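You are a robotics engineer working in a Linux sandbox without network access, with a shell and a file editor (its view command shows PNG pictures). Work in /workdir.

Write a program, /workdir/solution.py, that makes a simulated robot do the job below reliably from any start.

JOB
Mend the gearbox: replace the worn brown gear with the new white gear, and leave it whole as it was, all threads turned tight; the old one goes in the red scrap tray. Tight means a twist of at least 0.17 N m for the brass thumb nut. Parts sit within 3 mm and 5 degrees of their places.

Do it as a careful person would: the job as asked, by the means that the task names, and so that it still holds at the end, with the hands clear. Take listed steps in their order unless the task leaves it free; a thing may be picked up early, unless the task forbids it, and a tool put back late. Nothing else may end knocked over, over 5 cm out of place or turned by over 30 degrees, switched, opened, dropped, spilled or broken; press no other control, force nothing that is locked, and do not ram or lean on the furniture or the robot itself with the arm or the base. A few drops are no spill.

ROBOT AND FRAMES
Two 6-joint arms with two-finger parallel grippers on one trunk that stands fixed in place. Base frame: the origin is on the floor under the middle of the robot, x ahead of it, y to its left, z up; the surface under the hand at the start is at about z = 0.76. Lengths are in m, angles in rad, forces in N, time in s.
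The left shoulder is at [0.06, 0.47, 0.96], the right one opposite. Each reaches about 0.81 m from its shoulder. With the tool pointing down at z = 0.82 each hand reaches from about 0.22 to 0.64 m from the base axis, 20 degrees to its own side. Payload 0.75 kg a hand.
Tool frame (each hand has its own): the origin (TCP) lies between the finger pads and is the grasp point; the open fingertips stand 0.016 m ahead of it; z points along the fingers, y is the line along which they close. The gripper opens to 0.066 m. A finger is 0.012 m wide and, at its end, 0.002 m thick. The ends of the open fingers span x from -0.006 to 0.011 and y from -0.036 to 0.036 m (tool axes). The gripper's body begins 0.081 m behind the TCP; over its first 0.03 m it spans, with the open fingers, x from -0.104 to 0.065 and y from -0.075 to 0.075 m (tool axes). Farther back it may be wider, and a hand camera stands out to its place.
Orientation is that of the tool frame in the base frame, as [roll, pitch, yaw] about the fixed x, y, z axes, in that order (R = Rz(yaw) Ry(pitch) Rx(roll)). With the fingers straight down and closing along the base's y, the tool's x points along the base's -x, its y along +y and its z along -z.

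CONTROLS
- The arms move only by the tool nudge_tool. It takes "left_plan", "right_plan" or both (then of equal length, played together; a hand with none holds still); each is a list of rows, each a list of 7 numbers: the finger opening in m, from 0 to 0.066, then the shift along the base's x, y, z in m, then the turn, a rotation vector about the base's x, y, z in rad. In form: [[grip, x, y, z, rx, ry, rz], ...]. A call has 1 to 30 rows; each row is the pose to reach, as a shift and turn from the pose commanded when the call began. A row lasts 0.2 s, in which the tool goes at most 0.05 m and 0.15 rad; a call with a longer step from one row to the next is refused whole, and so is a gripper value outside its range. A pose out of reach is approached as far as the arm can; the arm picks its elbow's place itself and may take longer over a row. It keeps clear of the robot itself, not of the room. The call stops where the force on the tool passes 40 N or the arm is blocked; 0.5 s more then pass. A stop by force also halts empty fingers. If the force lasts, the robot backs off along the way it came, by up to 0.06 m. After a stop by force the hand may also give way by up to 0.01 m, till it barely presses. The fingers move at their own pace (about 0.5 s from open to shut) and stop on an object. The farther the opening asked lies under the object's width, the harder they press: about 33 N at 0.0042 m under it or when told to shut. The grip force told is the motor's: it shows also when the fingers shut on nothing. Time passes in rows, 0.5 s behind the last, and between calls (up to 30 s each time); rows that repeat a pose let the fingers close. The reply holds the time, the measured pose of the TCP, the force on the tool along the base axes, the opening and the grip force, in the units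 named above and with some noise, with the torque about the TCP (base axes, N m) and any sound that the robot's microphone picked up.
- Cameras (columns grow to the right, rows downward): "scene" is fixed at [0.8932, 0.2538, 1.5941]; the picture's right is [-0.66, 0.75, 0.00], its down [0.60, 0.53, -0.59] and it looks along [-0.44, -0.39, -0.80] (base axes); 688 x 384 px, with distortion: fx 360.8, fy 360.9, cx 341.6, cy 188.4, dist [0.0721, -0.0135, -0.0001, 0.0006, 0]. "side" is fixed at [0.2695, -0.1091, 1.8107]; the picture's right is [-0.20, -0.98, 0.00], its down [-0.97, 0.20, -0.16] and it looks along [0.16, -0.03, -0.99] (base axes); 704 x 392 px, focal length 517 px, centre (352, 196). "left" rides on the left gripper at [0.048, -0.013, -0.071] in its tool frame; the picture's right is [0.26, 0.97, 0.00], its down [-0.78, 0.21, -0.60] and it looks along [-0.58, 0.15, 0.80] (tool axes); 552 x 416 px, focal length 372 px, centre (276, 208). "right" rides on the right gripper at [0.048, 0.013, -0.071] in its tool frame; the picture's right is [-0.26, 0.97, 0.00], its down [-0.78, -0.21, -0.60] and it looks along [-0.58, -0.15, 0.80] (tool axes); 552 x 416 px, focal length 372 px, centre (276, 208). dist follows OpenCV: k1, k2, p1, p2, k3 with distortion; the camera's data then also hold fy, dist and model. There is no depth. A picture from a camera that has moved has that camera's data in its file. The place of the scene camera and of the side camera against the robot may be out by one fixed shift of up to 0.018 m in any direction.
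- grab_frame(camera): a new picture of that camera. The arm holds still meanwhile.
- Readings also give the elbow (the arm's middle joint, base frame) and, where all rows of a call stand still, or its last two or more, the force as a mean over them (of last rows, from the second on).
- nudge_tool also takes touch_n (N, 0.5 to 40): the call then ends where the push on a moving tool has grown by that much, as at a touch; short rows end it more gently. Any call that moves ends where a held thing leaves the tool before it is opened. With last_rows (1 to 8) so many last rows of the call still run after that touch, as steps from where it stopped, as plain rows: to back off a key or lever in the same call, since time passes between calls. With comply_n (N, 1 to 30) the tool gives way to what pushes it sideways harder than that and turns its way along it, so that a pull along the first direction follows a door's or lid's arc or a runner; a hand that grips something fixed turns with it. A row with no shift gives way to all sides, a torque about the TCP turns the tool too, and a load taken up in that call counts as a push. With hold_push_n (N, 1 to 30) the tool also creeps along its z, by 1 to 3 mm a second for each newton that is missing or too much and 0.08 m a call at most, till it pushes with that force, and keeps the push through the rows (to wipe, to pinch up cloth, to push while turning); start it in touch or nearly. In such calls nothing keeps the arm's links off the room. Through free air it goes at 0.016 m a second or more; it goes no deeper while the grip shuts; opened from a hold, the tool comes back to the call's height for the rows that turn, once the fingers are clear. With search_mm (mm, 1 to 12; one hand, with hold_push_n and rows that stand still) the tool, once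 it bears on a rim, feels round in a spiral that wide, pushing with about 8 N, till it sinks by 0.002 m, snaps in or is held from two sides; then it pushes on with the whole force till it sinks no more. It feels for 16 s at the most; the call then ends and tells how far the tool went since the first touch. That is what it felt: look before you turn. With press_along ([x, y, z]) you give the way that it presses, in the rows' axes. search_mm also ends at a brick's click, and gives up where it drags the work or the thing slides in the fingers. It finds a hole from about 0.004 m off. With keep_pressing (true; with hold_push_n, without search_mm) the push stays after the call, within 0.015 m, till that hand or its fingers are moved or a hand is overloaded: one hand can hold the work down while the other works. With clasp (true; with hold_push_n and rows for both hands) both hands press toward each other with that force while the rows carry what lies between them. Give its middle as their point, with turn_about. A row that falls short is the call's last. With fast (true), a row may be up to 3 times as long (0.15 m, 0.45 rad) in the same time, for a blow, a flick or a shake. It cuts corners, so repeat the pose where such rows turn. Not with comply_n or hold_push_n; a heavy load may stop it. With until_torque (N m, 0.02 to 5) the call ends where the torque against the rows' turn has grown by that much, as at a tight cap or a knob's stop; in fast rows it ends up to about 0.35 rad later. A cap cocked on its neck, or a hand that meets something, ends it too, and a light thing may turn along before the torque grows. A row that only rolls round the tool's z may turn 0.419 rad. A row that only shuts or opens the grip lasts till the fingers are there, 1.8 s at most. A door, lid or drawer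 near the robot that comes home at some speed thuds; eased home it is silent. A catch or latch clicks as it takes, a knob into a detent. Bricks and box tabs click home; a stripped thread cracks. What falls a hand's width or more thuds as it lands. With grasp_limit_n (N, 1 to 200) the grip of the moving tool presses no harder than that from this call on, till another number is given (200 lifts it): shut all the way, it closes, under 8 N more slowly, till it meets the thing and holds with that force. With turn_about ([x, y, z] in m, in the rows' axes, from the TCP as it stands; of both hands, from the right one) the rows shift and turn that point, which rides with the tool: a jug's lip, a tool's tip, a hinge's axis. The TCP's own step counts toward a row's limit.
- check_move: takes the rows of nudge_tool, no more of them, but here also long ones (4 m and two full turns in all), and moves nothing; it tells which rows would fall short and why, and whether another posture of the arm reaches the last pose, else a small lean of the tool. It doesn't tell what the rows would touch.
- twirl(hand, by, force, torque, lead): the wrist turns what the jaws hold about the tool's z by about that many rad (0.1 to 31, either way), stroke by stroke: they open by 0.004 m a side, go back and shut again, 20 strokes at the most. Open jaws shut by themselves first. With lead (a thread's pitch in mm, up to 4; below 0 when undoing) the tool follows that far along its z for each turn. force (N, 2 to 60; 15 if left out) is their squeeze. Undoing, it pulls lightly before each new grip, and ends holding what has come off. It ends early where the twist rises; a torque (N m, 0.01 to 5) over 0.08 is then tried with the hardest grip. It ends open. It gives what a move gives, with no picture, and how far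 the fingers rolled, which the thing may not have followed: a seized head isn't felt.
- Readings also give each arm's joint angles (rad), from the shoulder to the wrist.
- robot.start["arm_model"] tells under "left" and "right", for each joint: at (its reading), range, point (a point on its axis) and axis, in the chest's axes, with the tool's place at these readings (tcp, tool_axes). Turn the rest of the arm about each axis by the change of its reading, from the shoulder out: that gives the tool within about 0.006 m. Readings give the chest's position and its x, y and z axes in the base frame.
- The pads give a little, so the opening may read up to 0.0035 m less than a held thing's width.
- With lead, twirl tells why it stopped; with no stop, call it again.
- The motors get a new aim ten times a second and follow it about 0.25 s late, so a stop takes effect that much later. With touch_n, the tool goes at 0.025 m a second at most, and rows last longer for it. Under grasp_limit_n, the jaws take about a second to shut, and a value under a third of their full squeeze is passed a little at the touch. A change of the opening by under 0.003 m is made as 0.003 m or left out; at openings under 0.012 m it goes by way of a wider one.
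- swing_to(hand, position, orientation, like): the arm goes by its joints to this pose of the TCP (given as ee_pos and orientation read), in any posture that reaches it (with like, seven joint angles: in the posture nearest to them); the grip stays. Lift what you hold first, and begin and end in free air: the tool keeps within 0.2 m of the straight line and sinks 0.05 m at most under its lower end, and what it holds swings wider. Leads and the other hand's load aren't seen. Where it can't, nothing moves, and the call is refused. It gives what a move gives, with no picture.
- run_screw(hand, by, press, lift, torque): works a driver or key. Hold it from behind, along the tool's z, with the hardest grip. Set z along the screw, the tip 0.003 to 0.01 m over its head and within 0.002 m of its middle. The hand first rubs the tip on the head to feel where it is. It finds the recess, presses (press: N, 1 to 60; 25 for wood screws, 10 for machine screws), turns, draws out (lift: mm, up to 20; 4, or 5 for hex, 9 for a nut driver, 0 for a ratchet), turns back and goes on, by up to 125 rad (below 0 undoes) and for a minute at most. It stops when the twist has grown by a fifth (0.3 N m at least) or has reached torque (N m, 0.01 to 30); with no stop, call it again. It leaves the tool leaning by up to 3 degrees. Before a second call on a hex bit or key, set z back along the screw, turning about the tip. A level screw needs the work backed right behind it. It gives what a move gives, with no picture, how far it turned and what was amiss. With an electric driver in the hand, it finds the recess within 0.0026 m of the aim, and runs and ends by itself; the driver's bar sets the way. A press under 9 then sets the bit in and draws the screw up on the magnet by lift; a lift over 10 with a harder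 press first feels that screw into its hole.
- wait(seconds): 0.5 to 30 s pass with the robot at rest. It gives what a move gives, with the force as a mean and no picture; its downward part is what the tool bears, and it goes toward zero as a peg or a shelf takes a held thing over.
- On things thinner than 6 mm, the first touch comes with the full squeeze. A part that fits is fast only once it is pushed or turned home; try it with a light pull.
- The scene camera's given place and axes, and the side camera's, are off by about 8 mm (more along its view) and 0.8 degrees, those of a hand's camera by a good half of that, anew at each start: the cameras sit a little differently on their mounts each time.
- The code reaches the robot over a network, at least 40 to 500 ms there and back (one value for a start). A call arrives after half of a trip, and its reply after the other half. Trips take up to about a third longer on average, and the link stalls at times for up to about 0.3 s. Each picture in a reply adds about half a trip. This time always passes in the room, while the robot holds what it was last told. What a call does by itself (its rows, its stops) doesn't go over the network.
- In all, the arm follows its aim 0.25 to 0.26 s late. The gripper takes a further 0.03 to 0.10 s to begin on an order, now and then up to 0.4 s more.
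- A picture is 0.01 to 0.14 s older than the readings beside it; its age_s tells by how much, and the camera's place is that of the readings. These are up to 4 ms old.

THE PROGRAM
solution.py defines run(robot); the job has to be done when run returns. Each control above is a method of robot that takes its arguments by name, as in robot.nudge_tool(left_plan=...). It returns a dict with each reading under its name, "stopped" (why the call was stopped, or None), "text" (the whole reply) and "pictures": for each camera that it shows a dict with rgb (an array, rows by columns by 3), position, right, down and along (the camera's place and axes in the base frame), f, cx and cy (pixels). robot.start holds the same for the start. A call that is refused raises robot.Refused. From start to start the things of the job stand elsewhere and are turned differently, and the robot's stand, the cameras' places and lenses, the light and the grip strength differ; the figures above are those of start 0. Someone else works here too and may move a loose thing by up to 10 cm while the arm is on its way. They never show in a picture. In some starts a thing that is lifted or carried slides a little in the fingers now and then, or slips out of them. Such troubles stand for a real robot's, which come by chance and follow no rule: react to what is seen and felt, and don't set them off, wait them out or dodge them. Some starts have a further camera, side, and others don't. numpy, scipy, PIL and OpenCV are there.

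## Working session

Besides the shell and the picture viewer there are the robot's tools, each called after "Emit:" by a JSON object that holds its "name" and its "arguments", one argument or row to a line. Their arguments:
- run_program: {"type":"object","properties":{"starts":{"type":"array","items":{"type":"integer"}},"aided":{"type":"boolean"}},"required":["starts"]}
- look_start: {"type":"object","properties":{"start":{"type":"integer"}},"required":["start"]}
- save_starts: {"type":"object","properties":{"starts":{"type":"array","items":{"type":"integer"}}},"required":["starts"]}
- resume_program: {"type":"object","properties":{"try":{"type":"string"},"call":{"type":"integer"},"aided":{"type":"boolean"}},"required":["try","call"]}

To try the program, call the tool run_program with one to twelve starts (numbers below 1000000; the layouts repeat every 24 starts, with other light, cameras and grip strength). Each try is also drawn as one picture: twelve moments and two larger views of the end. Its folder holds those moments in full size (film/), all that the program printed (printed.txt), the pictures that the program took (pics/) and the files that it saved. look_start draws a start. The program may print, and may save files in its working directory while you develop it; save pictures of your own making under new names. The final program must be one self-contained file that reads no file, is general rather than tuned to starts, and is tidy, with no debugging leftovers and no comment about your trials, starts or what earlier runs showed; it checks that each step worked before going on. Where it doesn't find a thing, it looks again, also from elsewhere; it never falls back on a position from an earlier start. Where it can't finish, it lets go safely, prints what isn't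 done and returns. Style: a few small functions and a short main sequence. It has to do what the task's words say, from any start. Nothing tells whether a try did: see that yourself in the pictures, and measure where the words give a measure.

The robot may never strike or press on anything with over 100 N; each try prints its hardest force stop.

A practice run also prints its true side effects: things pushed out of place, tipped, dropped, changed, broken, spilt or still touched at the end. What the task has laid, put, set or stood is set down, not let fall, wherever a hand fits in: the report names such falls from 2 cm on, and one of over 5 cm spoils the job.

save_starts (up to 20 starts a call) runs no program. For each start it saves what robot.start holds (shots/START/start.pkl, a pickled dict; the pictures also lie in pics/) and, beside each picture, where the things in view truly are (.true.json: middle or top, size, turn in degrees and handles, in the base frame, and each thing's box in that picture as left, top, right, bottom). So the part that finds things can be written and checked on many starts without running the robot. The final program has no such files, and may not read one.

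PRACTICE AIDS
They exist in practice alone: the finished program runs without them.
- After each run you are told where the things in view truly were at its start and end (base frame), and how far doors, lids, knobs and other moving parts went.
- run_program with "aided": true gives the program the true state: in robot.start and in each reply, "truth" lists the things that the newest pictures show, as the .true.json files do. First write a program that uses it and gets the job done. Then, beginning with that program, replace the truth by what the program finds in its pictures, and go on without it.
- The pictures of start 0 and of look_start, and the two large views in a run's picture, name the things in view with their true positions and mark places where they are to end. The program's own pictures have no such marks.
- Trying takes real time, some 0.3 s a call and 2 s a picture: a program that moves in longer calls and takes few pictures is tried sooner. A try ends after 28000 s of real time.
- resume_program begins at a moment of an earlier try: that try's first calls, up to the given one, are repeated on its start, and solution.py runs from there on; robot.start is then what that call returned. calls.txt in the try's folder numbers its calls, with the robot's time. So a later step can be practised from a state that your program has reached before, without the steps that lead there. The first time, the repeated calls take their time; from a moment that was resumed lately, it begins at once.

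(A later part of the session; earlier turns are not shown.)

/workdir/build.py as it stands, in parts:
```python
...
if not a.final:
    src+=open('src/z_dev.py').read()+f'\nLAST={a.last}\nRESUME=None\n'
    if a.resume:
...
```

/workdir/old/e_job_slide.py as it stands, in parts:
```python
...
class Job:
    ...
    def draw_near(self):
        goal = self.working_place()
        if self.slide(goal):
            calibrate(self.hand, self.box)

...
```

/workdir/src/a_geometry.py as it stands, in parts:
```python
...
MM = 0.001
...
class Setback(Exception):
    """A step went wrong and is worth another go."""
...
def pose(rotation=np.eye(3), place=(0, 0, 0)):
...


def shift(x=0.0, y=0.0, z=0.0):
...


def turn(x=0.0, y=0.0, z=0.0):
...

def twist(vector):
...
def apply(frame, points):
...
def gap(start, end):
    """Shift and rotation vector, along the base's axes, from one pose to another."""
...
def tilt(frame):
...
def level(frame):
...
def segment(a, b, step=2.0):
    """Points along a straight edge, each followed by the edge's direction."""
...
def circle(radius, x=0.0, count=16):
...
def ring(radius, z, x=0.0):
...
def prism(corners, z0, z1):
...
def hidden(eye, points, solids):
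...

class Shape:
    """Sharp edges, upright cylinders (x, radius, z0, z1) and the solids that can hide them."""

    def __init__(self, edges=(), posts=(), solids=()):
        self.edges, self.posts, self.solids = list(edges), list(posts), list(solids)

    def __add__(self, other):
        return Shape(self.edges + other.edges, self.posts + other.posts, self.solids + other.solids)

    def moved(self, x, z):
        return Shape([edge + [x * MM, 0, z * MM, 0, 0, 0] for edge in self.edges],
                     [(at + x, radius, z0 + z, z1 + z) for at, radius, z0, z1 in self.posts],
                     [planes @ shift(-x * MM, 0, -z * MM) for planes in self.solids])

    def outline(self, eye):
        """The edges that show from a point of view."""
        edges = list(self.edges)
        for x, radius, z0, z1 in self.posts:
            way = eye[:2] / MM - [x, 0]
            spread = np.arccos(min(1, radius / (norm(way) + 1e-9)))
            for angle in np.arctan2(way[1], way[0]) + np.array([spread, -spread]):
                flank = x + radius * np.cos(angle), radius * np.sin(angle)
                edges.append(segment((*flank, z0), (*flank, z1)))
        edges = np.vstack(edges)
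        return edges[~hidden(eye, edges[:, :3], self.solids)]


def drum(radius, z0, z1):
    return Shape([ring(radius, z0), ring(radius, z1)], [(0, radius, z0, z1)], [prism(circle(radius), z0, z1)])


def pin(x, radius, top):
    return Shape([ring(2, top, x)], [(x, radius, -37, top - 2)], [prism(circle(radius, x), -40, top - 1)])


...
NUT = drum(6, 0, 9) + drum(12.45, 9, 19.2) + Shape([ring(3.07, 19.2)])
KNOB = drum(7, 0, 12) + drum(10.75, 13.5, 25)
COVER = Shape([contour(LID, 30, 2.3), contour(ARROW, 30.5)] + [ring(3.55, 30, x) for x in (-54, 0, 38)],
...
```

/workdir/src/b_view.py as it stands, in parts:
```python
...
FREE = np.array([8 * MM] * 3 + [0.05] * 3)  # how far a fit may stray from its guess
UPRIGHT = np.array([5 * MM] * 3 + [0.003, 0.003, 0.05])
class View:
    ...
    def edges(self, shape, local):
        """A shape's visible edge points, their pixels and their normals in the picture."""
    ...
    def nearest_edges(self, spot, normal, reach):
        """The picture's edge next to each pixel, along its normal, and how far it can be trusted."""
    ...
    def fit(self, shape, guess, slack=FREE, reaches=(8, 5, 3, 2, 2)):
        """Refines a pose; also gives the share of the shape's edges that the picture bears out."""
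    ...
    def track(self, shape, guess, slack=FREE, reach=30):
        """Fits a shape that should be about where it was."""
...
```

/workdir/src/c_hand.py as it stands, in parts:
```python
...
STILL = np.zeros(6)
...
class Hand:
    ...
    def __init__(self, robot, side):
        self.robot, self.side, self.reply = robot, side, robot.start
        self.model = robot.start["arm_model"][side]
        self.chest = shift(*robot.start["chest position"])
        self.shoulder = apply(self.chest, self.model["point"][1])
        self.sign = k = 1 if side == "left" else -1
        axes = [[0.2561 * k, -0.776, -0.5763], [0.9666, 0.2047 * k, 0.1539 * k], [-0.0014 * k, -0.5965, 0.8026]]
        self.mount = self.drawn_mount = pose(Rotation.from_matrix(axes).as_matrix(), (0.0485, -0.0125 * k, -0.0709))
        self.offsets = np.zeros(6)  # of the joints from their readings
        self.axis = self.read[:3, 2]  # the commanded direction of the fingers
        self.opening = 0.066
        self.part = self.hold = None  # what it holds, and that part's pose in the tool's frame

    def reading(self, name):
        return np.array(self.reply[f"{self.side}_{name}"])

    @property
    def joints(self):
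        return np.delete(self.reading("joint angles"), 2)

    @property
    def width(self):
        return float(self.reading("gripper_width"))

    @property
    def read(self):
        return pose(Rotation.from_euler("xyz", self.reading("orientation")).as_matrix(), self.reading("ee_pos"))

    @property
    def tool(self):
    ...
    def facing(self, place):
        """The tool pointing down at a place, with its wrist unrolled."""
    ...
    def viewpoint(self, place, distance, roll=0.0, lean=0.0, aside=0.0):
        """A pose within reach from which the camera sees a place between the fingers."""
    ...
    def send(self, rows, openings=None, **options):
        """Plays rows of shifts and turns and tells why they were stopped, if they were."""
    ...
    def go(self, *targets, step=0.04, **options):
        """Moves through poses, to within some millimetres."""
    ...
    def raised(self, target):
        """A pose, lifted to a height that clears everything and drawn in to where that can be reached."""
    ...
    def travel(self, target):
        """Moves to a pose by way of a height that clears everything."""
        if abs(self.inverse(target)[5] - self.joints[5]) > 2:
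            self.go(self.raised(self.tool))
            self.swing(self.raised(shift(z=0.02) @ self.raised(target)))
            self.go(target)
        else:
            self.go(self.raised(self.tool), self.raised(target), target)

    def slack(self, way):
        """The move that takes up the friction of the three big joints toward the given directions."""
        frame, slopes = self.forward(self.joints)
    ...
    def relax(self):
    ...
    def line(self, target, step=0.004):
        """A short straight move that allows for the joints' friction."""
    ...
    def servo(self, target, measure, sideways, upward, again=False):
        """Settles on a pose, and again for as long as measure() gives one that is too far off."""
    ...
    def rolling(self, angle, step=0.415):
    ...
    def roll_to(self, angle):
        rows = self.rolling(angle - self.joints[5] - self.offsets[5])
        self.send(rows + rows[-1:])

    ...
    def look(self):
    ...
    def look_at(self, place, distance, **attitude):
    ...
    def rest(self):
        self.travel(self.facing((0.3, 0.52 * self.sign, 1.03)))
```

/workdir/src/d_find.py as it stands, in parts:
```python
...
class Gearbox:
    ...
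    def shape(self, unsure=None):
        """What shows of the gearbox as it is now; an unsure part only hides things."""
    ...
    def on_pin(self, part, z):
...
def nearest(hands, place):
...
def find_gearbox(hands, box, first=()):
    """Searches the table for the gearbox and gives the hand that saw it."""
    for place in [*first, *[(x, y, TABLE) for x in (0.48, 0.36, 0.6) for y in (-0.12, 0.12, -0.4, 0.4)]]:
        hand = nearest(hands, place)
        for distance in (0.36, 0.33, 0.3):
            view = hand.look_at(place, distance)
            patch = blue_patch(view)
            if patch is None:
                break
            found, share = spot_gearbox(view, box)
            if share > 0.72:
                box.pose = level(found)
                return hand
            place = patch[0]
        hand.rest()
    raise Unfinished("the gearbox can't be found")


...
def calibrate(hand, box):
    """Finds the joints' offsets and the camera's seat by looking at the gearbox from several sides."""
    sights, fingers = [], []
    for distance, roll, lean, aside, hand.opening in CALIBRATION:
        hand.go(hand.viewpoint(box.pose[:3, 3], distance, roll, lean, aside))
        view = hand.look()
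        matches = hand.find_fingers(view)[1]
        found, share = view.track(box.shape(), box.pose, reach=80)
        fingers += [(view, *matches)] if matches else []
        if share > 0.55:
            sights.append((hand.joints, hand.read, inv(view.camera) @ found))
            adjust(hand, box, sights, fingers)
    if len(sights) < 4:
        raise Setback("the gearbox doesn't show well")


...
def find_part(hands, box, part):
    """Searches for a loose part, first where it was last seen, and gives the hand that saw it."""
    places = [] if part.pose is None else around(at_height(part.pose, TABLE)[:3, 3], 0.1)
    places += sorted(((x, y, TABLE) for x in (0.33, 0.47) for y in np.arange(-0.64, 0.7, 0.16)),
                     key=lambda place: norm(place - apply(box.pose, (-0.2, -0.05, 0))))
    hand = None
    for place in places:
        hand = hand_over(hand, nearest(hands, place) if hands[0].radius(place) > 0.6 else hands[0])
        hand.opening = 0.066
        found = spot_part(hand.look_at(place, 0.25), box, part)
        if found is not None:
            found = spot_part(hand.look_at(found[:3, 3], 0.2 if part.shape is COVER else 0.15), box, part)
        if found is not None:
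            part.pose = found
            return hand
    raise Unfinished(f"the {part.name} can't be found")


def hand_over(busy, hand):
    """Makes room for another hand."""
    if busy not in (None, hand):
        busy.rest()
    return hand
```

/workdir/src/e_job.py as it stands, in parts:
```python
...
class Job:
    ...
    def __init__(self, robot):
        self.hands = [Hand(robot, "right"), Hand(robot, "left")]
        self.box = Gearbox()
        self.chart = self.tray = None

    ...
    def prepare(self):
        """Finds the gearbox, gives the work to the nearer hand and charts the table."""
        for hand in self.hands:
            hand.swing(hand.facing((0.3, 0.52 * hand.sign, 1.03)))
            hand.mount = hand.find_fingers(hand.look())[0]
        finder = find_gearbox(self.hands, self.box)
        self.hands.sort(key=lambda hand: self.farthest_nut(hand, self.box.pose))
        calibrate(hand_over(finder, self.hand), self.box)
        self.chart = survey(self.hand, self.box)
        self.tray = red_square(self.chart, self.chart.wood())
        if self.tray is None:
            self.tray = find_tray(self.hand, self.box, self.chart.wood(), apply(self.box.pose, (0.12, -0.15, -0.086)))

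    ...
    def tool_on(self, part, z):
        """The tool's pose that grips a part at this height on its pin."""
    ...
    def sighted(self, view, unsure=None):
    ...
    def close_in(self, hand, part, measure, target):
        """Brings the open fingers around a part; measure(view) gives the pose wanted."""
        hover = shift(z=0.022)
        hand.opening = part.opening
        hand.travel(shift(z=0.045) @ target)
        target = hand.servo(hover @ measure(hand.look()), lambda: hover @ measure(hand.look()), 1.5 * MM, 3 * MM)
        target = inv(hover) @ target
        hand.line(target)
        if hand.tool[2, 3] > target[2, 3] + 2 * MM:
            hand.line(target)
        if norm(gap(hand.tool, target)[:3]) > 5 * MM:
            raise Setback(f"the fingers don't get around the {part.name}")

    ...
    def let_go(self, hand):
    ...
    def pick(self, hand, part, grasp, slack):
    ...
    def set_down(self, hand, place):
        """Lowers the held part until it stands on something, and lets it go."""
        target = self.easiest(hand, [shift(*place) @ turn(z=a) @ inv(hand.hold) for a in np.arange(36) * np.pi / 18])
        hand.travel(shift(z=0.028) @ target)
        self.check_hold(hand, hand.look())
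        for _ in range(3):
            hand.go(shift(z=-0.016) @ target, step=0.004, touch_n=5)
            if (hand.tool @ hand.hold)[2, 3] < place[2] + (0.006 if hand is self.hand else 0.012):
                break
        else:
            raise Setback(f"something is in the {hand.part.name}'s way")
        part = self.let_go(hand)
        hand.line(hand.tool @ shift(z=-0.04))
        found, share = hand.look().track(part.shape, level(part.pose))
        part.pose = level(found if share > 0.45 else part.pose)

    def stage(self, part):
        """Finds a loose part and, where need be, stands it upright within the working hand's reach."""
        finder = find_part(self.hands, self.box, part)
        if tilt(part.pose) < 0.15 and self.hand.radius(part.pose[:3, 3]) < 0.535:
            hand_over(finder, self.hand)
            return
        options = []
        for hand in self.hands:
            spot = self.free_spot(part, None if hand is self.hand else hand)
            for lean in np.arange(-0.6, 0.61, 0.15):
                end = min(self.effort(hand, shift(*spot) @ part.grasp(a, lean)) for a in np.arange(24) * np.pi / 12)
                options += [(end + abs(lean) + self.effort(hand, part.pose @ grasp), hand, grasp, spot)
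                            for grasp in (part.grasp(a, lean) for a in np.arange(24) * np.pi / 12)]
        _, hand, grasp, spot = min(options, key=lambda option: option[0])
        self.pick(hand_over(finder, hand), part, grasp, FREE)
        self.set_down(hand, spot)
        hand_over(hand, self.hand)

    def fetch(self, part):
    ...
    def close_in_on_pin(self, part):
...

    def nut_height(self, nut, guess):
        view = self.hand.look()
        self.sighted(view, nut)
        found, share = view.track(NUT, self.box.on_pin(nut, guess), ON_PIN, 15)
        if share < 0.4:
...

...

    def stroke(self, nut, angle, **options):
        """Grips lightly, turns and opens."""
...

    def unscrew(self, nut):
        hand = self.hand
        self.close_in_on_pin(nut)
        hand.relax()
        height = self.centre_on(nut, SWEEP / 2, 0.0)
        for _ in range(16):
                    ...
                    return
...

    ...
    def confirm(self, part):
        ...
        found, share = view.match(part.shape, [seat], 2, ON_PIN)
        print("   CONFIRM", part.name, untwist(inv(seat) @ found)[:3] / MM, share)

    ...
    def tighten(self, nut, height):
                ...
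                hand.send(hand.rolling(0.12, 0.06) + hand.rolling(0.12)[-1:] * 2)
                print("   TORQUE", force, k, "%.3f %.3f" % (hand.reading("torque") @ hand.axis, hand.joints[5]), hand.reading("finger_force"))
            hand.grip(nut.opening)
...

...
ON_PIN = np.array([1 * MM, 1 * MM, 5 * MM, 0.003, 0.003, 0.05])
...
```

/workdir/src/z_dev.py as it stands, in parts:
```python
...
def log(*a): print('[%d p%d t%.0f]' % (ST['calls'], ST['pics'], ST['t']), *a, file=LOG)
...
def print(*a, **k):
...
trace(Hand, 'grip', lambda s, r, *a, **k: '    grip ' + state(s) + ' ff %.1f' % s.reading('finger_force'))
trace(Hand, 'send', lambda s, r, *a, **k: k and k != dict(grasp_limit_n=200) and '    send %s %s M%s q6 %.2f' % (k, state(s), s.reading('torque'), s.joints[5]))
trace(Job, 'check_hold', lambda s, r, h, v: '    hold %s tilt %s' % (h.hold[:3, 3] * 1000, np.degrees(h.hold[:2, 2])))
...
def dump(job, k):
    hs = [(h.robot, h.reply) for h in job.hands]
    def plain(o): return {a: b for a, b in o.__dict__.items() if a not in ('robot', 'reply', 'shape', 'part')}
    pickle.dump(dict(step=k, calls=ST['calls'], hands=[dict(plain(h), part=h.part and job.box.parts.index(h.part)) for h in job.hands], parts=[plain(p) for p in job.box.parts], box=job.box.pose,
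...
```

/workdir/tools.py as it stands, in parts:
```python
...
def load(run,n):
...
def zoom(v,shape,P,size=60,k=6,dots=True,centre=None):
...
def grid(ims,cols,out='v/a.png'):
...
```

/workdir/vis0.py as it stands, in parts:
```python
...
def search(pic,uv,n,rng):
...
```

```bash
cd /workdir; cat > lg.sh <<'E'
#!/bin/bash
# lg.sh run from-pattern [lines]
sed -n "/$2/,\$p" runs/$1/log.txt | grep -v "fingers 0\|^  File\|^    [a-z~^(]\|Traceback" | cut -c1-165 | head -${3:-60}
E
chmod +x lg.sh; ./lg.sh 019_start18 "STEP 1" 40 | grep -v "GEAR 0.[0-3]"; echo; ./lg.sh 019_start2 "STEP 2" 75 | grep -v "track box"
```

```text
[34 p17 t53] STEP 1 stage new gear real 72 cpu 9
[36 p18 t57]       match GEAR 0.94 at [398.3 122.9 774.8] tilt 4.0 yaw 4.8
[38 p19 t60]       match GEAR 0.92 at [402.2 129.  769.2] tilt 3.7 yaw 5.5
[38 p19 t60]       match GEAR 0.44 at [461.    1.6 767.4] tilt 21.6 yaw 5.3
[38 p19 t60]   spot new gear [368. -56. 760.]
[38 p19 t60]   spot new gear [314. -17. 760.]
[40 p20 t64]       track GEAR 0.93 at [402.5 127.9 770. ] tilt 3.7 yaw 5.4
[41 p20 t67]     settle miss [2.4 1.4 1.1] l W [406.3 130.3 820.6] z[-2.8 -2.3] F[ 2.2 -0.4  3.6] w36.0
[42 p21 t67]       track GEAR 0.89 at [404.5 129.1 770. ] tilt 3.5 yaw 5.6
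[43 p21 t70]     line miss [ 0.5 -0.2  2.8] l W [406.4 129.9 800.3] z[-2.7 -2.4] F[ 1.4 -0.4  3.4] w36.0
[44 p21 t72]     line miss [0.7 0.5 1. ] l W [406.6 130.6 798.5] z[-2.8 -2. ] F[-7.2  5.6  2.4] w36.0
[45 p21 t73]     grip l W [407.1 130.2 798.5] z[-2.6 -2.2] F[-3.7  2.7  2.6] w14.9 ff 33.3
[46 p22 t73]       fit GEAR 0.77 at [405.6 128.9 769.6] tilt 3.6 yaw 5.9
[46 p22 t73]     hold [-0.02 -0.21 28.93] tilt [-0.22  0.12]
[47 p22 t75]     line miss [ 3.4 -3.4  1.8] l W [410.5 126.8 820.3] z[-2.4 -2.5] F[ 0.9 -1.8 -4.1] w14.9
[49 p23 t77]       fit GEAR 0.80 at [373.9  60.1 920.6] tilt 2.7 yaw -5.1
[49 p23 t77]     hold [-0.03 -0.22 28.86] tilt [-0.14  0.18]
[50 p23 t78]     send {'touch_n': 5} l W [374.1  61.2 949.4] z[-0.4 -2.7] F[-8.6 10.5 -0.1] w14.9 M[0.04 0.01 0.11] q6 0.02
[51 p23 t79]     send {'touch_n': 5} l W [374.1  61.2 949.3] z[-0.4 -2.7] F[-7.2 11.  -1.1] w14.9 M[0.02 0.   0.11] q6 0.02
[52 p23 t80]     send {'touch_n': 5} l W [374.2  61.1 949.2] z[-0.4 -2.7] F[-7.4 10.1 -0.4] w14.9 M[0.   0.03 0.07] q6 0.02
[53 p23 t81]     send {'touch_n': 5} l W [374.3  61.  949.4] z[-0.4 -2.7] F[-6.4  9.3 -0.8] w14.9 M[0.06 0.05 0.07] q6 0.02
[54 p23 t82]     send {'touch_n': 5} l W [374.4  60.9 949.3] z[-0.4 -2.7] F[-6.1  8.9 -0.1] w14.9 M[ 0.02 -0.05  0.12] q6 0.02
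[55 p23 t83]     send {'touch_n': 5} l W [374.4  60.8 949.3] z[-0.4 -2.7] F[-5.9  8.6 -0.1] w14.9 M[ 0.03 -0.01  0.1 ] q6 0.02
                                                               ~^^^^
<run_path>.Setback: something is in the new gear's way

[55 p23 t83] FAILED in step 1 Setback("something is in the new gear's way")

[63 p28 t112] STEP 2 take_off knob real 149 cpu 15
[68 p30 t121]     settle miss [ 1.7 -1.2  0.8] r G [ 8.8  1.9 67.9] z[-0.3 -0.2] F[-2.6 -1.3  2.8] w36.0
[70 p31 t124]     settle miss [-0.1  0.   0.9] r G [ 8.  -0.1 68. ] z[0.1 0.4] F[1.7 0.8 2.6] w36.0
[72 p32 t126]     line miss [-1.2  1.  -1. ] r G [ 7.2 -1.3 44.1] z[-0.  0.] F[1.  1.5 3.7] w36.0
[73 p32 t128]     grip r G [ 7.5 -0.1 43.1] z[-0.1  0.1] F[-6.5 -3.8  1. ] w20.3 ff 32.9
[74 p33 t128]       fit KNOB 0.46 at [ 491.3 -153.1  860.5] tilt 0.1 yaw -101.6
[74 p33 t128]       match KNOB 0.61 at [ 491.5 -152.8  859.4] tilt 2.3 yaw -101.5
[74 p33 t128]     hold [-0.43 -0.27 26.43] tilt [-2.29 -0.59]
[75 p33 t130]       SOUND ['heard: pop']
[75 p33 t130]     line miss [-2.1 -0.1  0. ] r G [10.  -2.6 64.4] z[-1.8 -0.1] F[13.8 10.8 -0.6] w20.3
[75 p33 t130]   spot knob [ 353. -419.  760.]
[77 p34 t134]       fit KNOB 0.59 at [ 357.4 -419.   805.8] tilt 2.1 yaw -169.9
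[77 p34 t134]       match KNOB 0.59 at [ 357.3 -419.   806.1] tilt 3.4 yaw -169.9
[77 p34 t134]     hold [-0.84 -0.4  26.92] tilt [-2.14 -0.55]
[78 p34 t138]       STOP stopped in row 15 (right hand): the force on the tool changed by as much as was asked; the commanded pose now lies on the row's line, as far
[78 p34 t138]     send {'touch_n': 5} r W [ 352.2 -418.3  783. ] z[ 3.3 -0.5] F[ 3.  -0.5 -0.1] w20.3 M[0.06 0.05 0.06] q6 0.01
[79 p34 t140]     grip r W [ 350.9 -418.   783. ] z[ 2.8 -0.4] F[-1.4  0.5  0. ] w46.4 ff 0.1
[80 p34 t143]     line miss [ 1.9 -0.7 -0.6] r W [ 350.8 -418.4  822.4] z[ 3.1 -0.7] F[-0.8 -0.8 -6. ] w46.4
[81 p35 t143]       track KNOB 0.74 at [ 353.4 -418.6  757. ] tilt 2.0 yaw -169.8
[81 p35 t143] STEP 3 take_off thumb nut real 193 cpu 16
[86 p37 t152]     settle miss [ 0.8 -2.1 -0.7] r G [47.9  1.2 45.4] z[-0.1 -0.1] F[-2.5 -1.9  1.9] w36.0
[88 p38 t154]     settle miss [-0.4 -0.  -0.2] r G [46.1 -0.3 45.9] z[0.2 0.2] F[-1.6 -0.8  1.5] w36.0
[90 p39 t157]     line miss [-2.1  0.1 -1.7] r G [46.4 -2.1 22.4] z[ 0.2 -0.3] F[1.2 0.9 3. ] w36.0
[93 p40 t160]       track NUT 0.81 at [ 484.  -189.6  844.1] tilt 0.0 yaw -101.5
[93 p40 t160]    NUT 1.502457812359248 [ 1.98 -0.96 -2.32] [-0.08 -1.52 -0.7 ]
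[94 p40 t163]     settle miss [ 1.3 -4.9 -2.9] r G [50.5  2.3 22.7] z[0.1 0. ] F[2.4 2.1 2.3] w36.0
[96 p41 t165]       track NUT 0.73 at [ 484.2 -189.6  843.9] tilt 0.0 yaw -101.8
[96 p41 t165]    NUT 0.9166501742027267 [-0.23  5.55  2.33] [ 0.39 -0.27  0.58]
[97 p41 t168]     settle miss [3.6 2.2 7. ] r G [43.1  3.1 32. ] z[-0.8  1. ] F[2.7 2.1 2.5] w36.0
[99 p42 t169]       track NUT 0.84 at [ 484.  -189.4  843.8] tilt 0.1 yaw -101.6
[99 p42 t169]    NUT 1.1335770134464074 [-2.92 -1.6  -6.93] [-0.34  0.91  0.21]
[100 p42 t172]     settle miss [4.  2.  8.2] r G [43.2  3.5 33.4] z[-1.1  1. ] F[3.5 1.6 3.4] w36.0
[102 p43 t173]       track NUT 0.85 at [ 484.  -189.3  844.1] tilt 0.0 yaw -101.6
[102 p43 t173]    NUT 1.158088758416942 [-3.98 -1.99 -8.01] [-0.96  1.09 -0.05]
[103 p43 t176]     settle miss [4.  2.3 8.8] r G [43.   3.4 34.1] z[-0.7  1.1] F[0.4 0.1 2. ] w36.0
[105 p43 t182]     send {'grasp_limit_n': 15} r G [44.7  2.2 34.2] z[-1.3  0.6] F[-6.6 -4.9 -1.3] w35.7 M[ 0.01  0.03 -0.14] q6 -2.73
[107 p44 t185]       track NUT 0.89 at [ 484.4 -189.4  844.6] tilt 0.0 yaw -101.6
[107 p44 t185]    NUT 1.85714786583846 [ -2.65  -1.89 -11.16] [-0.6   1.27 -0.26]
[108 p44 t188]     settle miss [ 6.4 -1.  11.2] r G [45.7  6.5 37.1] z[-1.1  0.9] F[-0.7 -1.1 12.4] w35.4
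[110 p45 t189]       track NUT 0.82 at [ 484.3 -189.3  844.5] tilt 0.1 yaw -101.7
[110 p45 t189]    NUT 1.708280061038625 [ -7.85   0.03 -14.22] [-1.02  1.32  0.56]
[111 p45 t192]     settle miss [ 3.1  2.3 16.1] r G [43.2  2.5 41.9] z[-1.5  1.8] F[-2.6 -1.4  2. ] w35.7
[113 p46 t193]       track NUT 0.89 at [ 484.3 -189.4  844.6] tilt 0.0 yaw -101.5
[113 p46 t193]    NUT 2.093630077455111 [ -2.    -1.78 -15.93] [-0.88  1.82 -0.26]
[114 p46 t196]     settle miss [3.1 2.6 8.7] r G [42.8  2.5 34.9] z[-1.   0.7] F[ 0.5 -0.5  1.6] w35.7
[116 p47 t197]       track NUT 0.86 at [ 484.3 -189.4  844.5] tilt 0.1 yaw -101.6
[116 p47 t197]    NUT 1.8746825144319024 [-3.18 -2.64 -8.69] [-0.89  0.97 -0.07]
[117 p47 t200]     settle miss [2.1 1.1 7.7] r G [44.5  1.8 33.7] z[-0.9  0.8] F[2.  1.2 3.4] w35.7
[119 p47 t206]     send {'grasp_limit_n': 15} r G [46.1  1.3 33.9] z[-1.2  0.9] F[-5.7 -3.8 -2. ] w35.7 M[-0.05  0.01 -0.12] q6 -2.73
[121 p48 t210]       track NUT 0.86 at [ 484.4 -189.5  845.9] tilt 0.1 yaw -101.6
[121 p48 t210]    NUT 2.7753717464060745 [ -2.22  -1.23 -11.49] [-0.67  1.37 -0.11]
[122 p48 t212]     settle miss [ 1.2 -0.9  0.2] r G [46.7  1.3 27.1] z[-0.2 -0.1] F[-1.5 -1.4  2.2] w35.7
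[124 p49 t214]       track NUT 0.80 at [ 484.3 -189.4  845.6] tilt 0.1 yaw -101.7
[124 p49 t214]    NUT 2.678684930048858 [-0.37  1.8  -0.46] [-0.03 -0.42  0.19]
[125 p49 t219]     send {'grasp_limit_n': 15} r G [47.3 -0.5 28.1] z[-0.8 -0.1] F[-5.  -2.1 -0.7] w35.7 M[ 0.1  -0.03 -0.11] q6 -2.73
[127 p50 t222]       track NUT 0.76 at [ 484.2 -189.4  846.1] tilt 0.0 yaw -101.5
```

```bash
cd /workdir && ./lg.sh 019_start1 "STEP 3" 48 | grep -v "track "; sed -n 70,90p runs/019_start1/calls.txt | cut -c1-200
```

```text
[61 p28 t128] STEP 3 take_off thumb nut real 163 cpu 13
[66 p30 t139]     settle miss [-0.8 -0.3 -0.8] l G [45.  -1.6 46.3] z[5.8 3.8] F[ 0.4 -1.4  2.2] w36.1
[68 p31 t143]     line miss [-1.7  0.4 -0.6] l G [44.1 -2.3 24.5] z[5.9 3.9] F[ 0.7 -1.6  2.8] w36.1
[71 p32 t147]    NUT 0.48756779077219203 [ 2.98  1.14 -6.22] [-0.92 -1.85  0.62]
[72 p32 t151]     settle miss [ 1.8  2.5 -0.1] l G [42.6  1.4 25.5] z[6.1 4.3] F[-6.3  7.   0.9] w36.1
[74 p33 t152]    NUT 0.4145381166364981 [-1.42 -2.12 -2.25] [0.19 0.32 0.08]
[75 p33 t156]     settle miss [ 2.6 -2.   9.7] l G [47.2  1.4 35.1] z[6.9 4.7] F[-2.   0.9  2.1] w36.1
[77 p34 t158]    NUT 0.5953894944176197 [-2.15  2.35 -8.85] [0.5  0.65 0.17]
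[78 p34 t162]     settle miss [ 1.2 -2.   8.8] l G [46.9 -0.1 34.6] z[7.  4.8] F[ 2.1 -2.4  2.8] w36.1
[80 p35 t163]    NUT 0.18921698428109313 [ -1.12   1.79 -13.25] [0.76 0.7  0.06]
[81 p35 t167]     settle miss [ 0.8 -2.3  7. ] l G [47.1 -0.5 32.3] z[7.1 4.9] F[ 2.9 -3.9  2.3] w36.1
[83 p35 t172]       STOP stopped in row 3 (left hand): the held thing left the tool; the commanded pose is now the measured one
[83 p35 t172]     send {'grasp_limit_n': 15} l G [41.2 13.  33.8] z[8.  5.6] F[-8.2  7.8 -2.4] w0.5 M[-0.04 -0.18 -0.02] q6 -1.96
[85 p36 t174]    NUT -0.12771726856053434 [-11.62  -4.6  -12.57] [ 0.24  2.98 20.28]
[86 p36 t178]     settle miss [-1.   0.6 -1.4] l G [44.  -1.7 23.5] z[5.  4.1] F[-1.5  0.3  3.4] w36.1
[88 p37 t180]    NUT 0.3594261399585408 [0.76 0.07 2.18] [-0.65  0.29  0.54]
[89 p37 t186]     send {'grasp_limit_n': 15} l G [45.6 -1.5 26.3] z[4.7 3.4] F[ 2.2 -1.4 -1.3] w36.1 M[ 0.1  0.  -0.1] q6 2.70
[91 p38 t187]    NUT 1.0066161297727083 [ 0.54  0.79 -0.54] [-5.45  3.22 52.05]
[92 p38 t190]     send {'grasp_limit_n': 15} l G [45.4 -0.1 26.1] z[5.4 3.9] F[ 14.1 -13.4   1.6] w23.7 M[ 0.2  -0.04 -0.09] q6 3.05
[94 p39 t192]    NUT 1.1560245297668192 [ 0.78 -0.7   0.42] [-3.6   1.79 31.53]
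[95 p39 t195]     send {'grasp_limit_n': 15} l G [43.4 -1.1 24.2] z[5.3 3.4] F[ 13.4 -12.4   2.7] w23.7 M[ 0.23  0.08 -0.17] q6 3.06
[97 p40 t196]    NUT 1.0724565713605694 [ 0.65 -0.24  1.56] [-2.8   2.01 31.34]
[98 p40 t199]     send {'grasp_limit_n': 15} l G [44.9 -0.7 24.9] z[5.7 3.2] F[ 5.7 -5.9 -0.2] w23.7 M[ 0.14 -0.07 -0.06] q6 3.06
[100 p41 t201]    NUT 1.3620284965427665 [-0.79 -1.98  1.37] [-2.54  1.42 30.65]
[101 p41 t203]     settle miss [ 0.9  2.1 -1.1] l G [42.8  0.4 25.4] z[5.9 2.5] F[ 4.9 -6.4 -0.4] w35.7
70 147.0 s nudge_tool
71 147.5 s grab_frame
72 150.8 s nudge_tool
73 152.4 s nudge_tool
74 152.9 s grab_frame
75 156.3 s nudge_tool
76 158.0 s nudge_tool
77 158.5 s grab_frame
78 161.8 s nudge_tool
79 163.4 s nudge_tool
80 163.9 s grab_frame
81 167.2 s nudge_tool
82 168.8 s nudge_tool
83 171.8 s nudge_tool
84 173.7 s nudge_tool
85 174.1 s grab_frame
86 177.9 s nudge_tool
87 179.5 s nudge_tool
88 180.0 s grab_frame
89 185.5 s nudge_tool
90 186.9 s nudge_tool
```

```bash
cd /workdir && python - <<'E'
from tools import *
for n in range(31,42):
    d=pickle.load(open(f'runs/019_start1/v{n:03d}.pkl','rb')); print(n,d['call'],d['reply']['left_joint angles'],d['reply']['left_gripper_width'],d['reply']['stopped'])
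E
grep offsets runs/019_start1/log.txt | head -1; grep -h "held thing" runs/019_start1/log.txt | head -3
```

```text
31 67 [0.787, 0.862, 0.0, 0.771, 0.033, 1.384, 0.014] 0.0361 None
32 71 [0.787, 0.901, 0.0, 0.747, 0.045, 1.398, -2.683] 0.0361 None
33 74 [0.782, 0.871, 0.0, 0.819, 0.031, 1.323, -2.677] 0.0361 None
34 77 [0.787, 0.867, 0.0, 0.805, 0.031, 1.323, -2.672] 0.0361 None
35 80 [0.787, 0.857, 0.0, 0.81, 0.033, 1.326, -2.672] 0.0361 None
36 85 [0.761, 0.862, 0.0, 0.806, 0.052, 1.314, -3.056] 0.0361 None
37 88 [0.792, 0.887, 0.0, 0.803, 0.021, 1.333, -2.674] 0.0361 None
38 91 [0.789, 0.904, 0.0, 0.757, 0.031, 1.377, 2.7] 0.0361 None
39 94 [0.787, 0.892, 0.0, 0.784, 0.031, 1.358, 3.06] 0.0357 None
40 97 [0.785, 0.888, 0.0, 0.794, 0.037, 1.349, 3.061] 0.0357 None
41 100 [0.778, 0.888, 0.0, 0.794, 0.052, 1.346, 3.061] 0.0357 None
[39 p19 t79]   offsets [-0.   -0.15  0.78 -1.87 -0.59 -1.42] mount [ 51.93 -11.55 -67.36] box [467.7   96.53 843.22] -78.60665584498402 tray [ 0.33 -0.04  0.76]
[83 p35 t172]       STOP stopped in row 3 (left hand): the held thing left the tool; the commanded pose is now the measured one
```

```bash
cd /workdir && cat > mv.py <<'E'
import sys,glob
from tools import *
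for f in sorted(sum([glob.glob(f'runs/{r}*/moves.pkl') for r in sys.argv[1:]],[])):
    for m in pickle.load(open(f,'rb')):
        print(f[5:17],m['call'],m['side'][0],(m['part'] or '-')[:5].ljust(5),'q',m['q0'][1:3],'want',((m['want']-m['q0'])*1000).round()[:5],'err',((m['q1']-m['want'])*1000).round()[:5])
E
python mv.py 019
```

```text
019_start1/m 51 l -     q [0.82 0.77] want [  3.   9.  62.  -1. -68.] err [-1.  1.  5.  1. -2.]
019_start1/m 54 l knob  q [0.83 0.83] want [ -13. -101.  115.   30.  -87.] err [  2.  -2. -34.  -2.  17.]
019_start1/m 59 l -     q [0.59 1.67] want [  1. -88.  -2.   3.  91.] err [-2.  1. -5.  0.  3.]
019_start1/m 67 l -     q [0.86 0.77] want [ -0.  19.  37.  -0. -52.] err [  2. -12.  26.   0. -18.]
019_start18/ 42 l -     q [0.63 1.45] want [  1.  44.   6.  -1. -45.] err [-1. -7.  4.  2. -3.]
019_start18/ 43 l -     q [0.67 1.46] want [ 1.  7. -4. -2.  3.] err [-1. -2.  1. -1.  2.]
019_start18/ 46 l new g q [0.67 1.46] want [  0. -35. -12.  -2.  47.] err [ -0.   5. -18.   2.   4.]
019_start2/m 52 l -     q [0.41 1.85] want [  1.  49.  12. -10. -63.] err [-1. -3.  7.  1. -7.]
019_start2/m 55 l new g q [0.46 1.87] want [ -0. -46.  -8.   3.  53.] err [ 0. -0. -4. -2. -2.]
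019_start2/m 60 l -     q [0.85 1.16] want [ -1. -82.  15.   0.  68.] err [ -1.   7. -15.  -0.  24.]
019_start2/m 71 r -     q [0.69 1.02] want [ -2.  20.  40.   6. -58.] err [ 2.  0.  5.  1. -5.]
019_start2/m 74 r knob  q [0.71 1.07] want [-10. -53.  25.  21.  -6.] err [ 3.  4. -7.  3. 17.]
019_start2/m 79 r -     q [0.24 2.35] want [   2. -132.  -14.    7.  146.] err [-0.  4. -2. -9. -5.]
019_start2/m 89 r -     q [0.6  1.26] want [ -2.  27.  29.   4. -55.] err [ 1. -1.  9.  3. -3.]
019_start2/m 183 r thumb q [0.62 1.28] want [ -0.  -8. -15.  -0.  24.] err [  0. -10.   6.   0.  -8.]
019_start2/m 184 r thumb q [0.6  1.27] want [ -0.   2. -25.  -0.  34.] err [ 1. -2.  4.  0. -3.]
019_start2/m 189 r -     q [0.58 1.7 ] want [  1. -81. -18.   3.  99.] err [ 0.  2. -5.  1. -3.]
019_start2/m 199 r -     q [0.86 0.79] want [  1.  12.  48.  -1. -59.] err [-1.  0. -6.  1.  9.]
```

```bash
cd /workdir && cat > /tmp/k1.py <<'E'
import sys; sys.path.insert(0,'/workdir')
from tools import *
ims=[];im2=[]
for run,n,g in (('019_start2',32,'box'),('019_start2',34,'hold'),('019_start2',35,shift(.3534,-.4186,.757)),('019_start1',24,'box')):
    v,d=load(run,n)
    if isinstance(g,str): g=d['box']@shift(.008,0,.018) if g=='box' else d['tool']@d['hold']
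    P,s=v.fit(KNOB,g,UPRIGHT,(3,2,2)); print(s,(inv(g)@P)[:3,3]*1000,np.degrees(tilt(P)))
    v.rgb=(255*(v.rgb/255.)**.6).astype(np.uint8)
    ims.append(zoom(v,KNOB,P,66,3,centre=(0,0,.015))); im2.append(zoom(v,KNOB,P,66,3,False,centre=(0,0,.015)))
grid(ims+im2,4)
E
python /tmp/k1.py
```

```text
0.6266666666666667 [0.33 0.05 0.33] 0.08954933301999808
0.5333333333333333 [-0.45  0.14 -0.51] 2.0371775224099995
0.6266666666666667 [-0.53  0.16  1.73] 0.027477560268507582
0.4868421052631579 [0.22 0.   0.08] 0.06293039391062308
```

View /workdir/v/a.png

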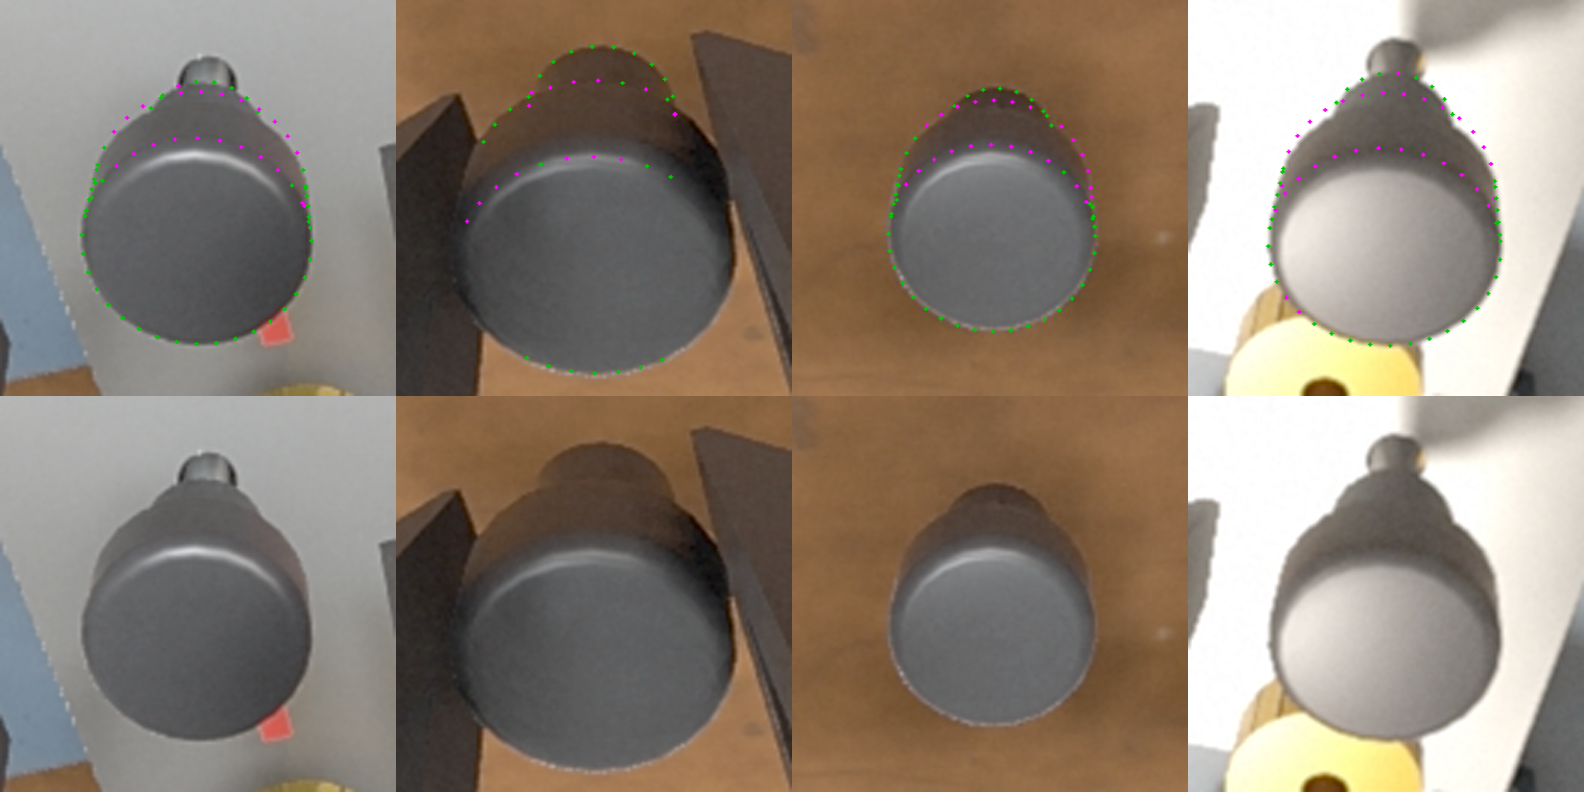

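```bash
cd /workdir && python - <<'E'
def sub(f,a,b):
    s=open(f).read(); assert a in s,(f,a); open(f,'w').write(s.replace(a,b))
g='src/a_geometry.py'
sub(g,'''    """Sharp edges, upright cylinders (x, radius, z0, z1) and the solids that can hide them."""''','''    """Sharp edges, upright cylinders (x, radius, z0, z1) and the solids that can hide them."""''')
E
cat > /tmp/k2.py <<'E'
import sys; sys.path.insert(0,'/workdir')
from tools import *
data=[]
box=Gearbox(); box.knob.fitted=False
for run,ns in (('019_start2',(5,8,10,29,30,31,32)),('019_start1',(5,8,10,22,23,24)),('019_start18',(5,6,8,9,10)),('018_start0',(5,6,9,10,20,27)),('018_start3',(5,6,9,10))):
    for n in ns:
        v,d=load(run,n)
        if d['box'] is None or not d['fitted'][0]: continue
        P,s=v.track(box.shape(),d['box'],FREE,60)
        if s>.7: data.append((v,P@shift(.008,0,.018)))
print(len(data))
def part(edges,post,half,solids):
    def f(v,P):
        S=Shape(edges,post,solids); L=inv(v.camera)@P
        pts,spot,normal=v.edges(S,L)
        if half: 
            k=half*(pts[:,:2]@inv(L)[:2,3])>0; spot,normal=spot[k],normal[k]
        if len(spot)==0: return np.zeros(0)
        found,trust=v.nearest_edges(spot,normal,2)
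        return np.exp(-(((found-spot)*normal).sum(1)/.7)**2)*trust
    r=np.concatenate([f(v,P) for v,P in data]); return r.mean() if len(r)>40 else 0
sol=[prism(circle(10.7),16.5,24.5),prism(circle(6.5),0,17)]
print('flank',[(r,round(part([ring(1,20)],[(0,r,17,24)],0,sol),2)) for r in np.arange(10.4,11.3,.1).round(1)])
for name,half,rs,zs in (('top far',-1,np.arange(10.2,11.2,.2),np.arange(23.5,26.3,.4)),('top near',1,np.arange(9,11.2,.3),np.arange(24,26.3,.4)),('head low',1,np.arange(10,11.2,.2),np.arange(13,18,.5)),('foot',1,np.arange(6,7.6,.2),np.arange(-1,2,.5))):
    res=sorted([(round(part([ring(r,z)],[],half,[prism(circle(10.2),17,23),prism(circle(5.5),2,17)]),2),round(r,1),round(z,1)) for r in rs for z in zs],reverse=True)
    print(name,[tuple(map(float,x)) for x in res[:6]])
E
python /tmp/k2.py
```

```text
23
flank [(np.float64(10.4), np.float64(0.39)), (np.float64(10.5), np.float64(0.54)), (np.float64(10.6), np.float64(0.69)), (np.float64(10.7), np.float64(0.76)), (np.float64(10.8), np.float64(0.71)), (np.float64(10.9), np.float64(0.56)), (np.float64(11.0), np.float64(0.37)), (np.float64(11.1), np.float64(0.21)), (np.float64(11.2), np.float64(0.13)), (np.float64(11.3), np.float64(0.09))]
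top far [(0.7, 10.6, 25.1), (0.67, 10.8, 24.7), (0.67, 10.4, 25.5), (0.63, 10.8, 25.1), (0.63, 10.6, 25.5), (0.62, 10.2, 25.9)]
top near [(0.61, 9.9, 25.2), (0.58, 9.6, 24.8), (0.55, 9.6, 24.4), (0.51, 9.9, 25.6), (0.46, 10.2, 26.0), (0.46, 9.9, 24.8)]
head low [(0.61, 10.6, 16.0), (0.59, 10.8, 16.5), (0.54, 10.6, 15.5), (0.51, 10.4, 15.5), (0.5, 10.8, 17.0), (0.5, 10.8, 16.0)]
foot [(0.75, 6.6, 0.0), (0.74, 6.8, 0.5), (0.71, 6.8, 0.0), (0.69, 6.6, -0.5), (0.67, 6.4, -0.5), (0.66, 7.0, 0.5)]
```

```bash
cd /workdir && python - <<'E'
def sub(f,a,b):
    s=open(f).read(); assert a in s,(f,a); open(f,'w').write(s.replace(a,b))
g='src/a_geometry.py'
s=open(g).read()
a=s.index('class Shape:'); b=s.index('def drum(')
s=s[:a]+'''class Shape:
    """Sharp edges, upright cylinders (x, radius, z0, z1), the solids that can hide them, and rounded
    rims (x, radius, z), of which only the far half makes an edge."""

    def __init__(self, edges=(), posts=(), solids=(), rims=()):
        self.edges, self.posts, self.solids, self.rims = list(edges), list(posts), list(solids), list(rims)

    def __add__(self, other):
        return Shape(self.edges + other.edges, self.posts + other.posts, self.solids + other.solids,
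                     self.rims + other.rims)

    def moved(self, x, z):
        return Shape([edge + [x * MM, 0, z * MM, 0, 0, 0] for edge in self.edges],
                     [(at + x, radius, z0 + z, z1 + z) for at, radius, z0, z1 in self.posts],
                     [planes @ shift(-x * MM, 0, -z * MM) for planes in self.solids],
                     [(at + x, radius, top + z) for at, radius, top in self.rims])

    def outline(self, eye):
        """The edges that show from a point of view."""
        edges = list(self.edges)
        for x, radius, z0, z1 in self.posts:
            way = eye[:2] / MM - [x, 0]
            spread = np.arccos(min(1, radius / (norm(way) + 1e-9)))
            for angle in np.arctan2(way[1], way[0]) + np.array([spread, -spread]):
                flank = x + radius * np.cos(angle), radius * np.sin(angle)
                edges.append(segment((*flank, z0), (*flank, z1)))
        for x, radius, z in self.rims:
            rim = ring(radius, z, x)
            edges.append(rim[(rim[:, :2] - [x * MM, 0]) @ (eye[:2] - [x * MM, 0]) < 0])
        edges = np.vstack(edges)
        return edges[~hidden(eye, edges[:, :3], self.solids)]


'''+s[b:]
s=s.replace("KNOB = drum(7, 0, 12) + drum(10.75, 13.5, 25)","""KNOB = Shape([ring(6.7, 0), ring(10.65, 16.2)], [(0, 6.7, 0, 15), (0, 10.7, 16.5, 24.5)],
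             [prism(circle(6.7), 0, 17), prism(circle(10.7), 16.2, 25)], [(0, 10.6, 25.1)])""")
open(g,'w').write(s)

h='src/c_hand.py'
sub(h,"        self.opening = 0.066\n","        self.opening = 0.066\n        self.other, self.resting = None, True\n")
sub(h,'''    @property
    def width(self):''','''    @property
    def roll(self):
        return -self.sign * (self.joints[5] + self.offsets[5])

    @property
    def width(self):''')
sub(h,"self.rolling(angle - self.joints[5] - self.offsets[5])\n        self.send(rows + rows[-1:])","self.rolling(angle - self.roll)\n        slack = self.slack(STILL)\n        self.send([slack] + [gap(np.eye(4), twist(row) @ twist(slack)) for row in rows + rows[-1:]])" if False else "self.rolling(angle - self.roll)\n        self.send(rows + rows[-1:])")
sub(h,'''        number = re.search(r"row (\\d+)", stop)
        last = rows[min(int(number.group(1)), len(rows)) - 1] if number else rows[-1]
        self.axis = self.read[:3, 2] if "the measured one" in stop else apply(turn(*last[3:]), self.axis)
''','''        number = re.search(r"row (\\d+)", stop)
        last = rows[min(int(number.group(1)), len(rows)) - 1] if number else rows[-1]
        if "the measured one" in stop:
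            self.reply = self.robot.wait(seconds=0.5)
        self.axis = self.read[:3, 2] if "the measured one" in stop else apply(turn(*last[3:]), self.axis)
''')
sub(h,'''        """Moves to a pose by way of a height that clears everything."""
''','''        """Moves to a pose by way of a height that clears everything, once the other hand is out of the way."""
        if not self.other.resting:
            self.other.rest()
        self.resting = False
''')
sub(h,'''            self.go(self.raised(self.tool), self.raised(target), target)
''','''            self.go(self.raised(self.tool), self.raised(target), target)
        if norm(gap(self.tool, target)[:3]) > 0.04:
            raise Setback(f"the {self.side} arm doesn't get where it should")
''')
sub(h,'''        self.travel(self.facing((0.3, 0.52 * self.sign, 1.03)))''','''        self.travel(self.facing((0.3, 0.52 * self.sign, 1.03)))
        self.resting = True''')
d='src/d_find.py'
sub(d,"            place = patch[0]\n        hand.rest()\n","            place = patch[0]\n")
sub(d,'''    """Searches the table for the gearbox and gives the hand that saw it."""''','''    """Searches the table for the gearbox."""''')
sub(d,"                box.pose = level(found)\n                return hand\n","                box.pose = level(found)\n                return\n")
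sub(d,"        hand.go(hand.viewpoint(box.pose[:3, 3], distance, roll, lean, aside))\n        view = hand.look()\n","        view = hand.look_at(box.pose[:3, 3], distance, roll=roll, lean=lean, aside=aside)\n")
sub(d,'''    hand = None
    for place in places:
        hand = hand_over(hand, nearest(hands, place) if hands[0].radius(place) > 0.6 else hands[0])
''','''    for place in places:
        hand = nearest(hands, place) if hands[0].radius(place) > 0.6 else hands[0]
''')
sub(d,"            part.pose = found\n            return hand\n","            part.pose = found\n            return\n")
sub(d,", first where it was last seen, and gives the hand that saw it.",", first where it was last seen.")
s=open(d).read(); s=s[:s.index('\n\ndef hand_over')]; open(d,'w').write(s)
j='src/e_job.py'
sub(j,"        self.box = Gearbox()\n","        self.hands[0].other, self.hands[1].other = self.hands[::-1]\n        self.box = Gearbox()\n")
sub(j,"        finder = find_gearbox(self.hands, self.box)\n","        find_gearbox(self.hands, self.box)\n")
sub(j,"calibrate(hand_over(finder, self.hand), self.box)","calibrate(self.hand, self.box)")
sub(j,"        finder = find_part(self.hands, self.box, part)\n","        find_part(self.hands, self.box, part)\n")
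sub(j,"            hand_over(finder, self.hand)\n","")
sub(j,"self.pick(hand_over(finder, hand), part, grasp, FREE)","self.pick(hand, part, grasp, FREE)")
sub(j,"        hand_over(hand, self.hand)\n","")
sub(j,'''        hover = shift(z=0.022)
        hand.opening = part.opening
        hand.travel(shift(z=0.045) @ target)
        target = hand.servo(''','''        hand.opening = part.opening
        hand.travel(shift(z=0.045) @ target)
        self.descend(hand, part, measure)

    def descend(self, hand, part, measure):
        hover = shift(z=0.022)
        target = hand.servo(''')
s=open(j).read()
a=s.index('    def nut_height(self'); b=s.index('    def stroke(self')
s=s[:a]+'''    def nut_height(self, view, nut, guess):
        self.sighted(view, nut)
        found, share = view.track(NUT, self.box.on_pin(nut, guess), ON_PIN, 15)
        if share < 0.4:
            raise Setback("the thumb nut is not on its stud")
        return found[2, 3] - self.box.pose[2, 3]

    def centre_on(self, nut, roll, height):
        """Rolls the open fingers, brings them back around a nut if they have strayed, and tells its height."""
        hand = self.hand
        hand.relax()
        hand.roll_to(roll)
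        height = self.nut_height(hand.look(), nut, height)
        target = self.tool_on(nut, height) @ turn(z=roll)
        miss = gap(hand.tool, target)
        log("   NUT %.2f" % (height / MM), miss[:3] / MM, np.degrees(miss[3:]))
        if norm(miss[:2]) > 3.5 * MM or abs(miss[2]) > 3 * MM:
            hand.line(shift(z=0.022) @ target)
            self.descend(hand, nut, lambda view: self.tool_on(nut, self.nut_height(view, nut, height)) @ turn(z=roll))
            hand.relax()
        return height

'''+s[b:]
s=s.replace("        self.close_in_on_pin(nut)\n        hand.relax()\n","        self.close_in_on_pin(nut)\n").replace("            self.let_go(hand)\n            hand.relax()\n            return False","            self.let_go(hand)\n            return False")
s=s.replace("        self.let_go(hand)\n        hand.relax()\n        height = self.centre_on","        self.let_go(hand)\n        height = self.centre_on")
s=s.replace("    def unscrew(self, nut):\n        hand = self.hand\n","    def unscrew(self, nut):\n")
s=s.replace('print("   TORQUE"','log("   TORQUE"').replace('print("   CONFIRM"','log("   CONFIRM"').replace("hand.joints[5]), hand.reading","hand.roll), hand.reading")
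open(j,'w').write(s)
z='src/z_dev.py'
sub(z,"if a not in ('robot', 'reply', 'shape', 'part')","if a not in ('robot', 'reply', 'shape', 'part', 'other')")
sub(z,"s.reading('torque'), s.joints[5]))","s.reading('torque'), s.roll))")
E
sed -i 's/hand.resting = hand.resting//' src/e_job.py; python build.py && python -c "import solution" && rm -f log.txt; grep -n "def rest" -A4 src/c_hand.py
```

```text
224:    def rest(self):
225-        self.travel(self.facing((0.3, 0.52 * self.sign, 1.03)))
226-        self.resting = True
```

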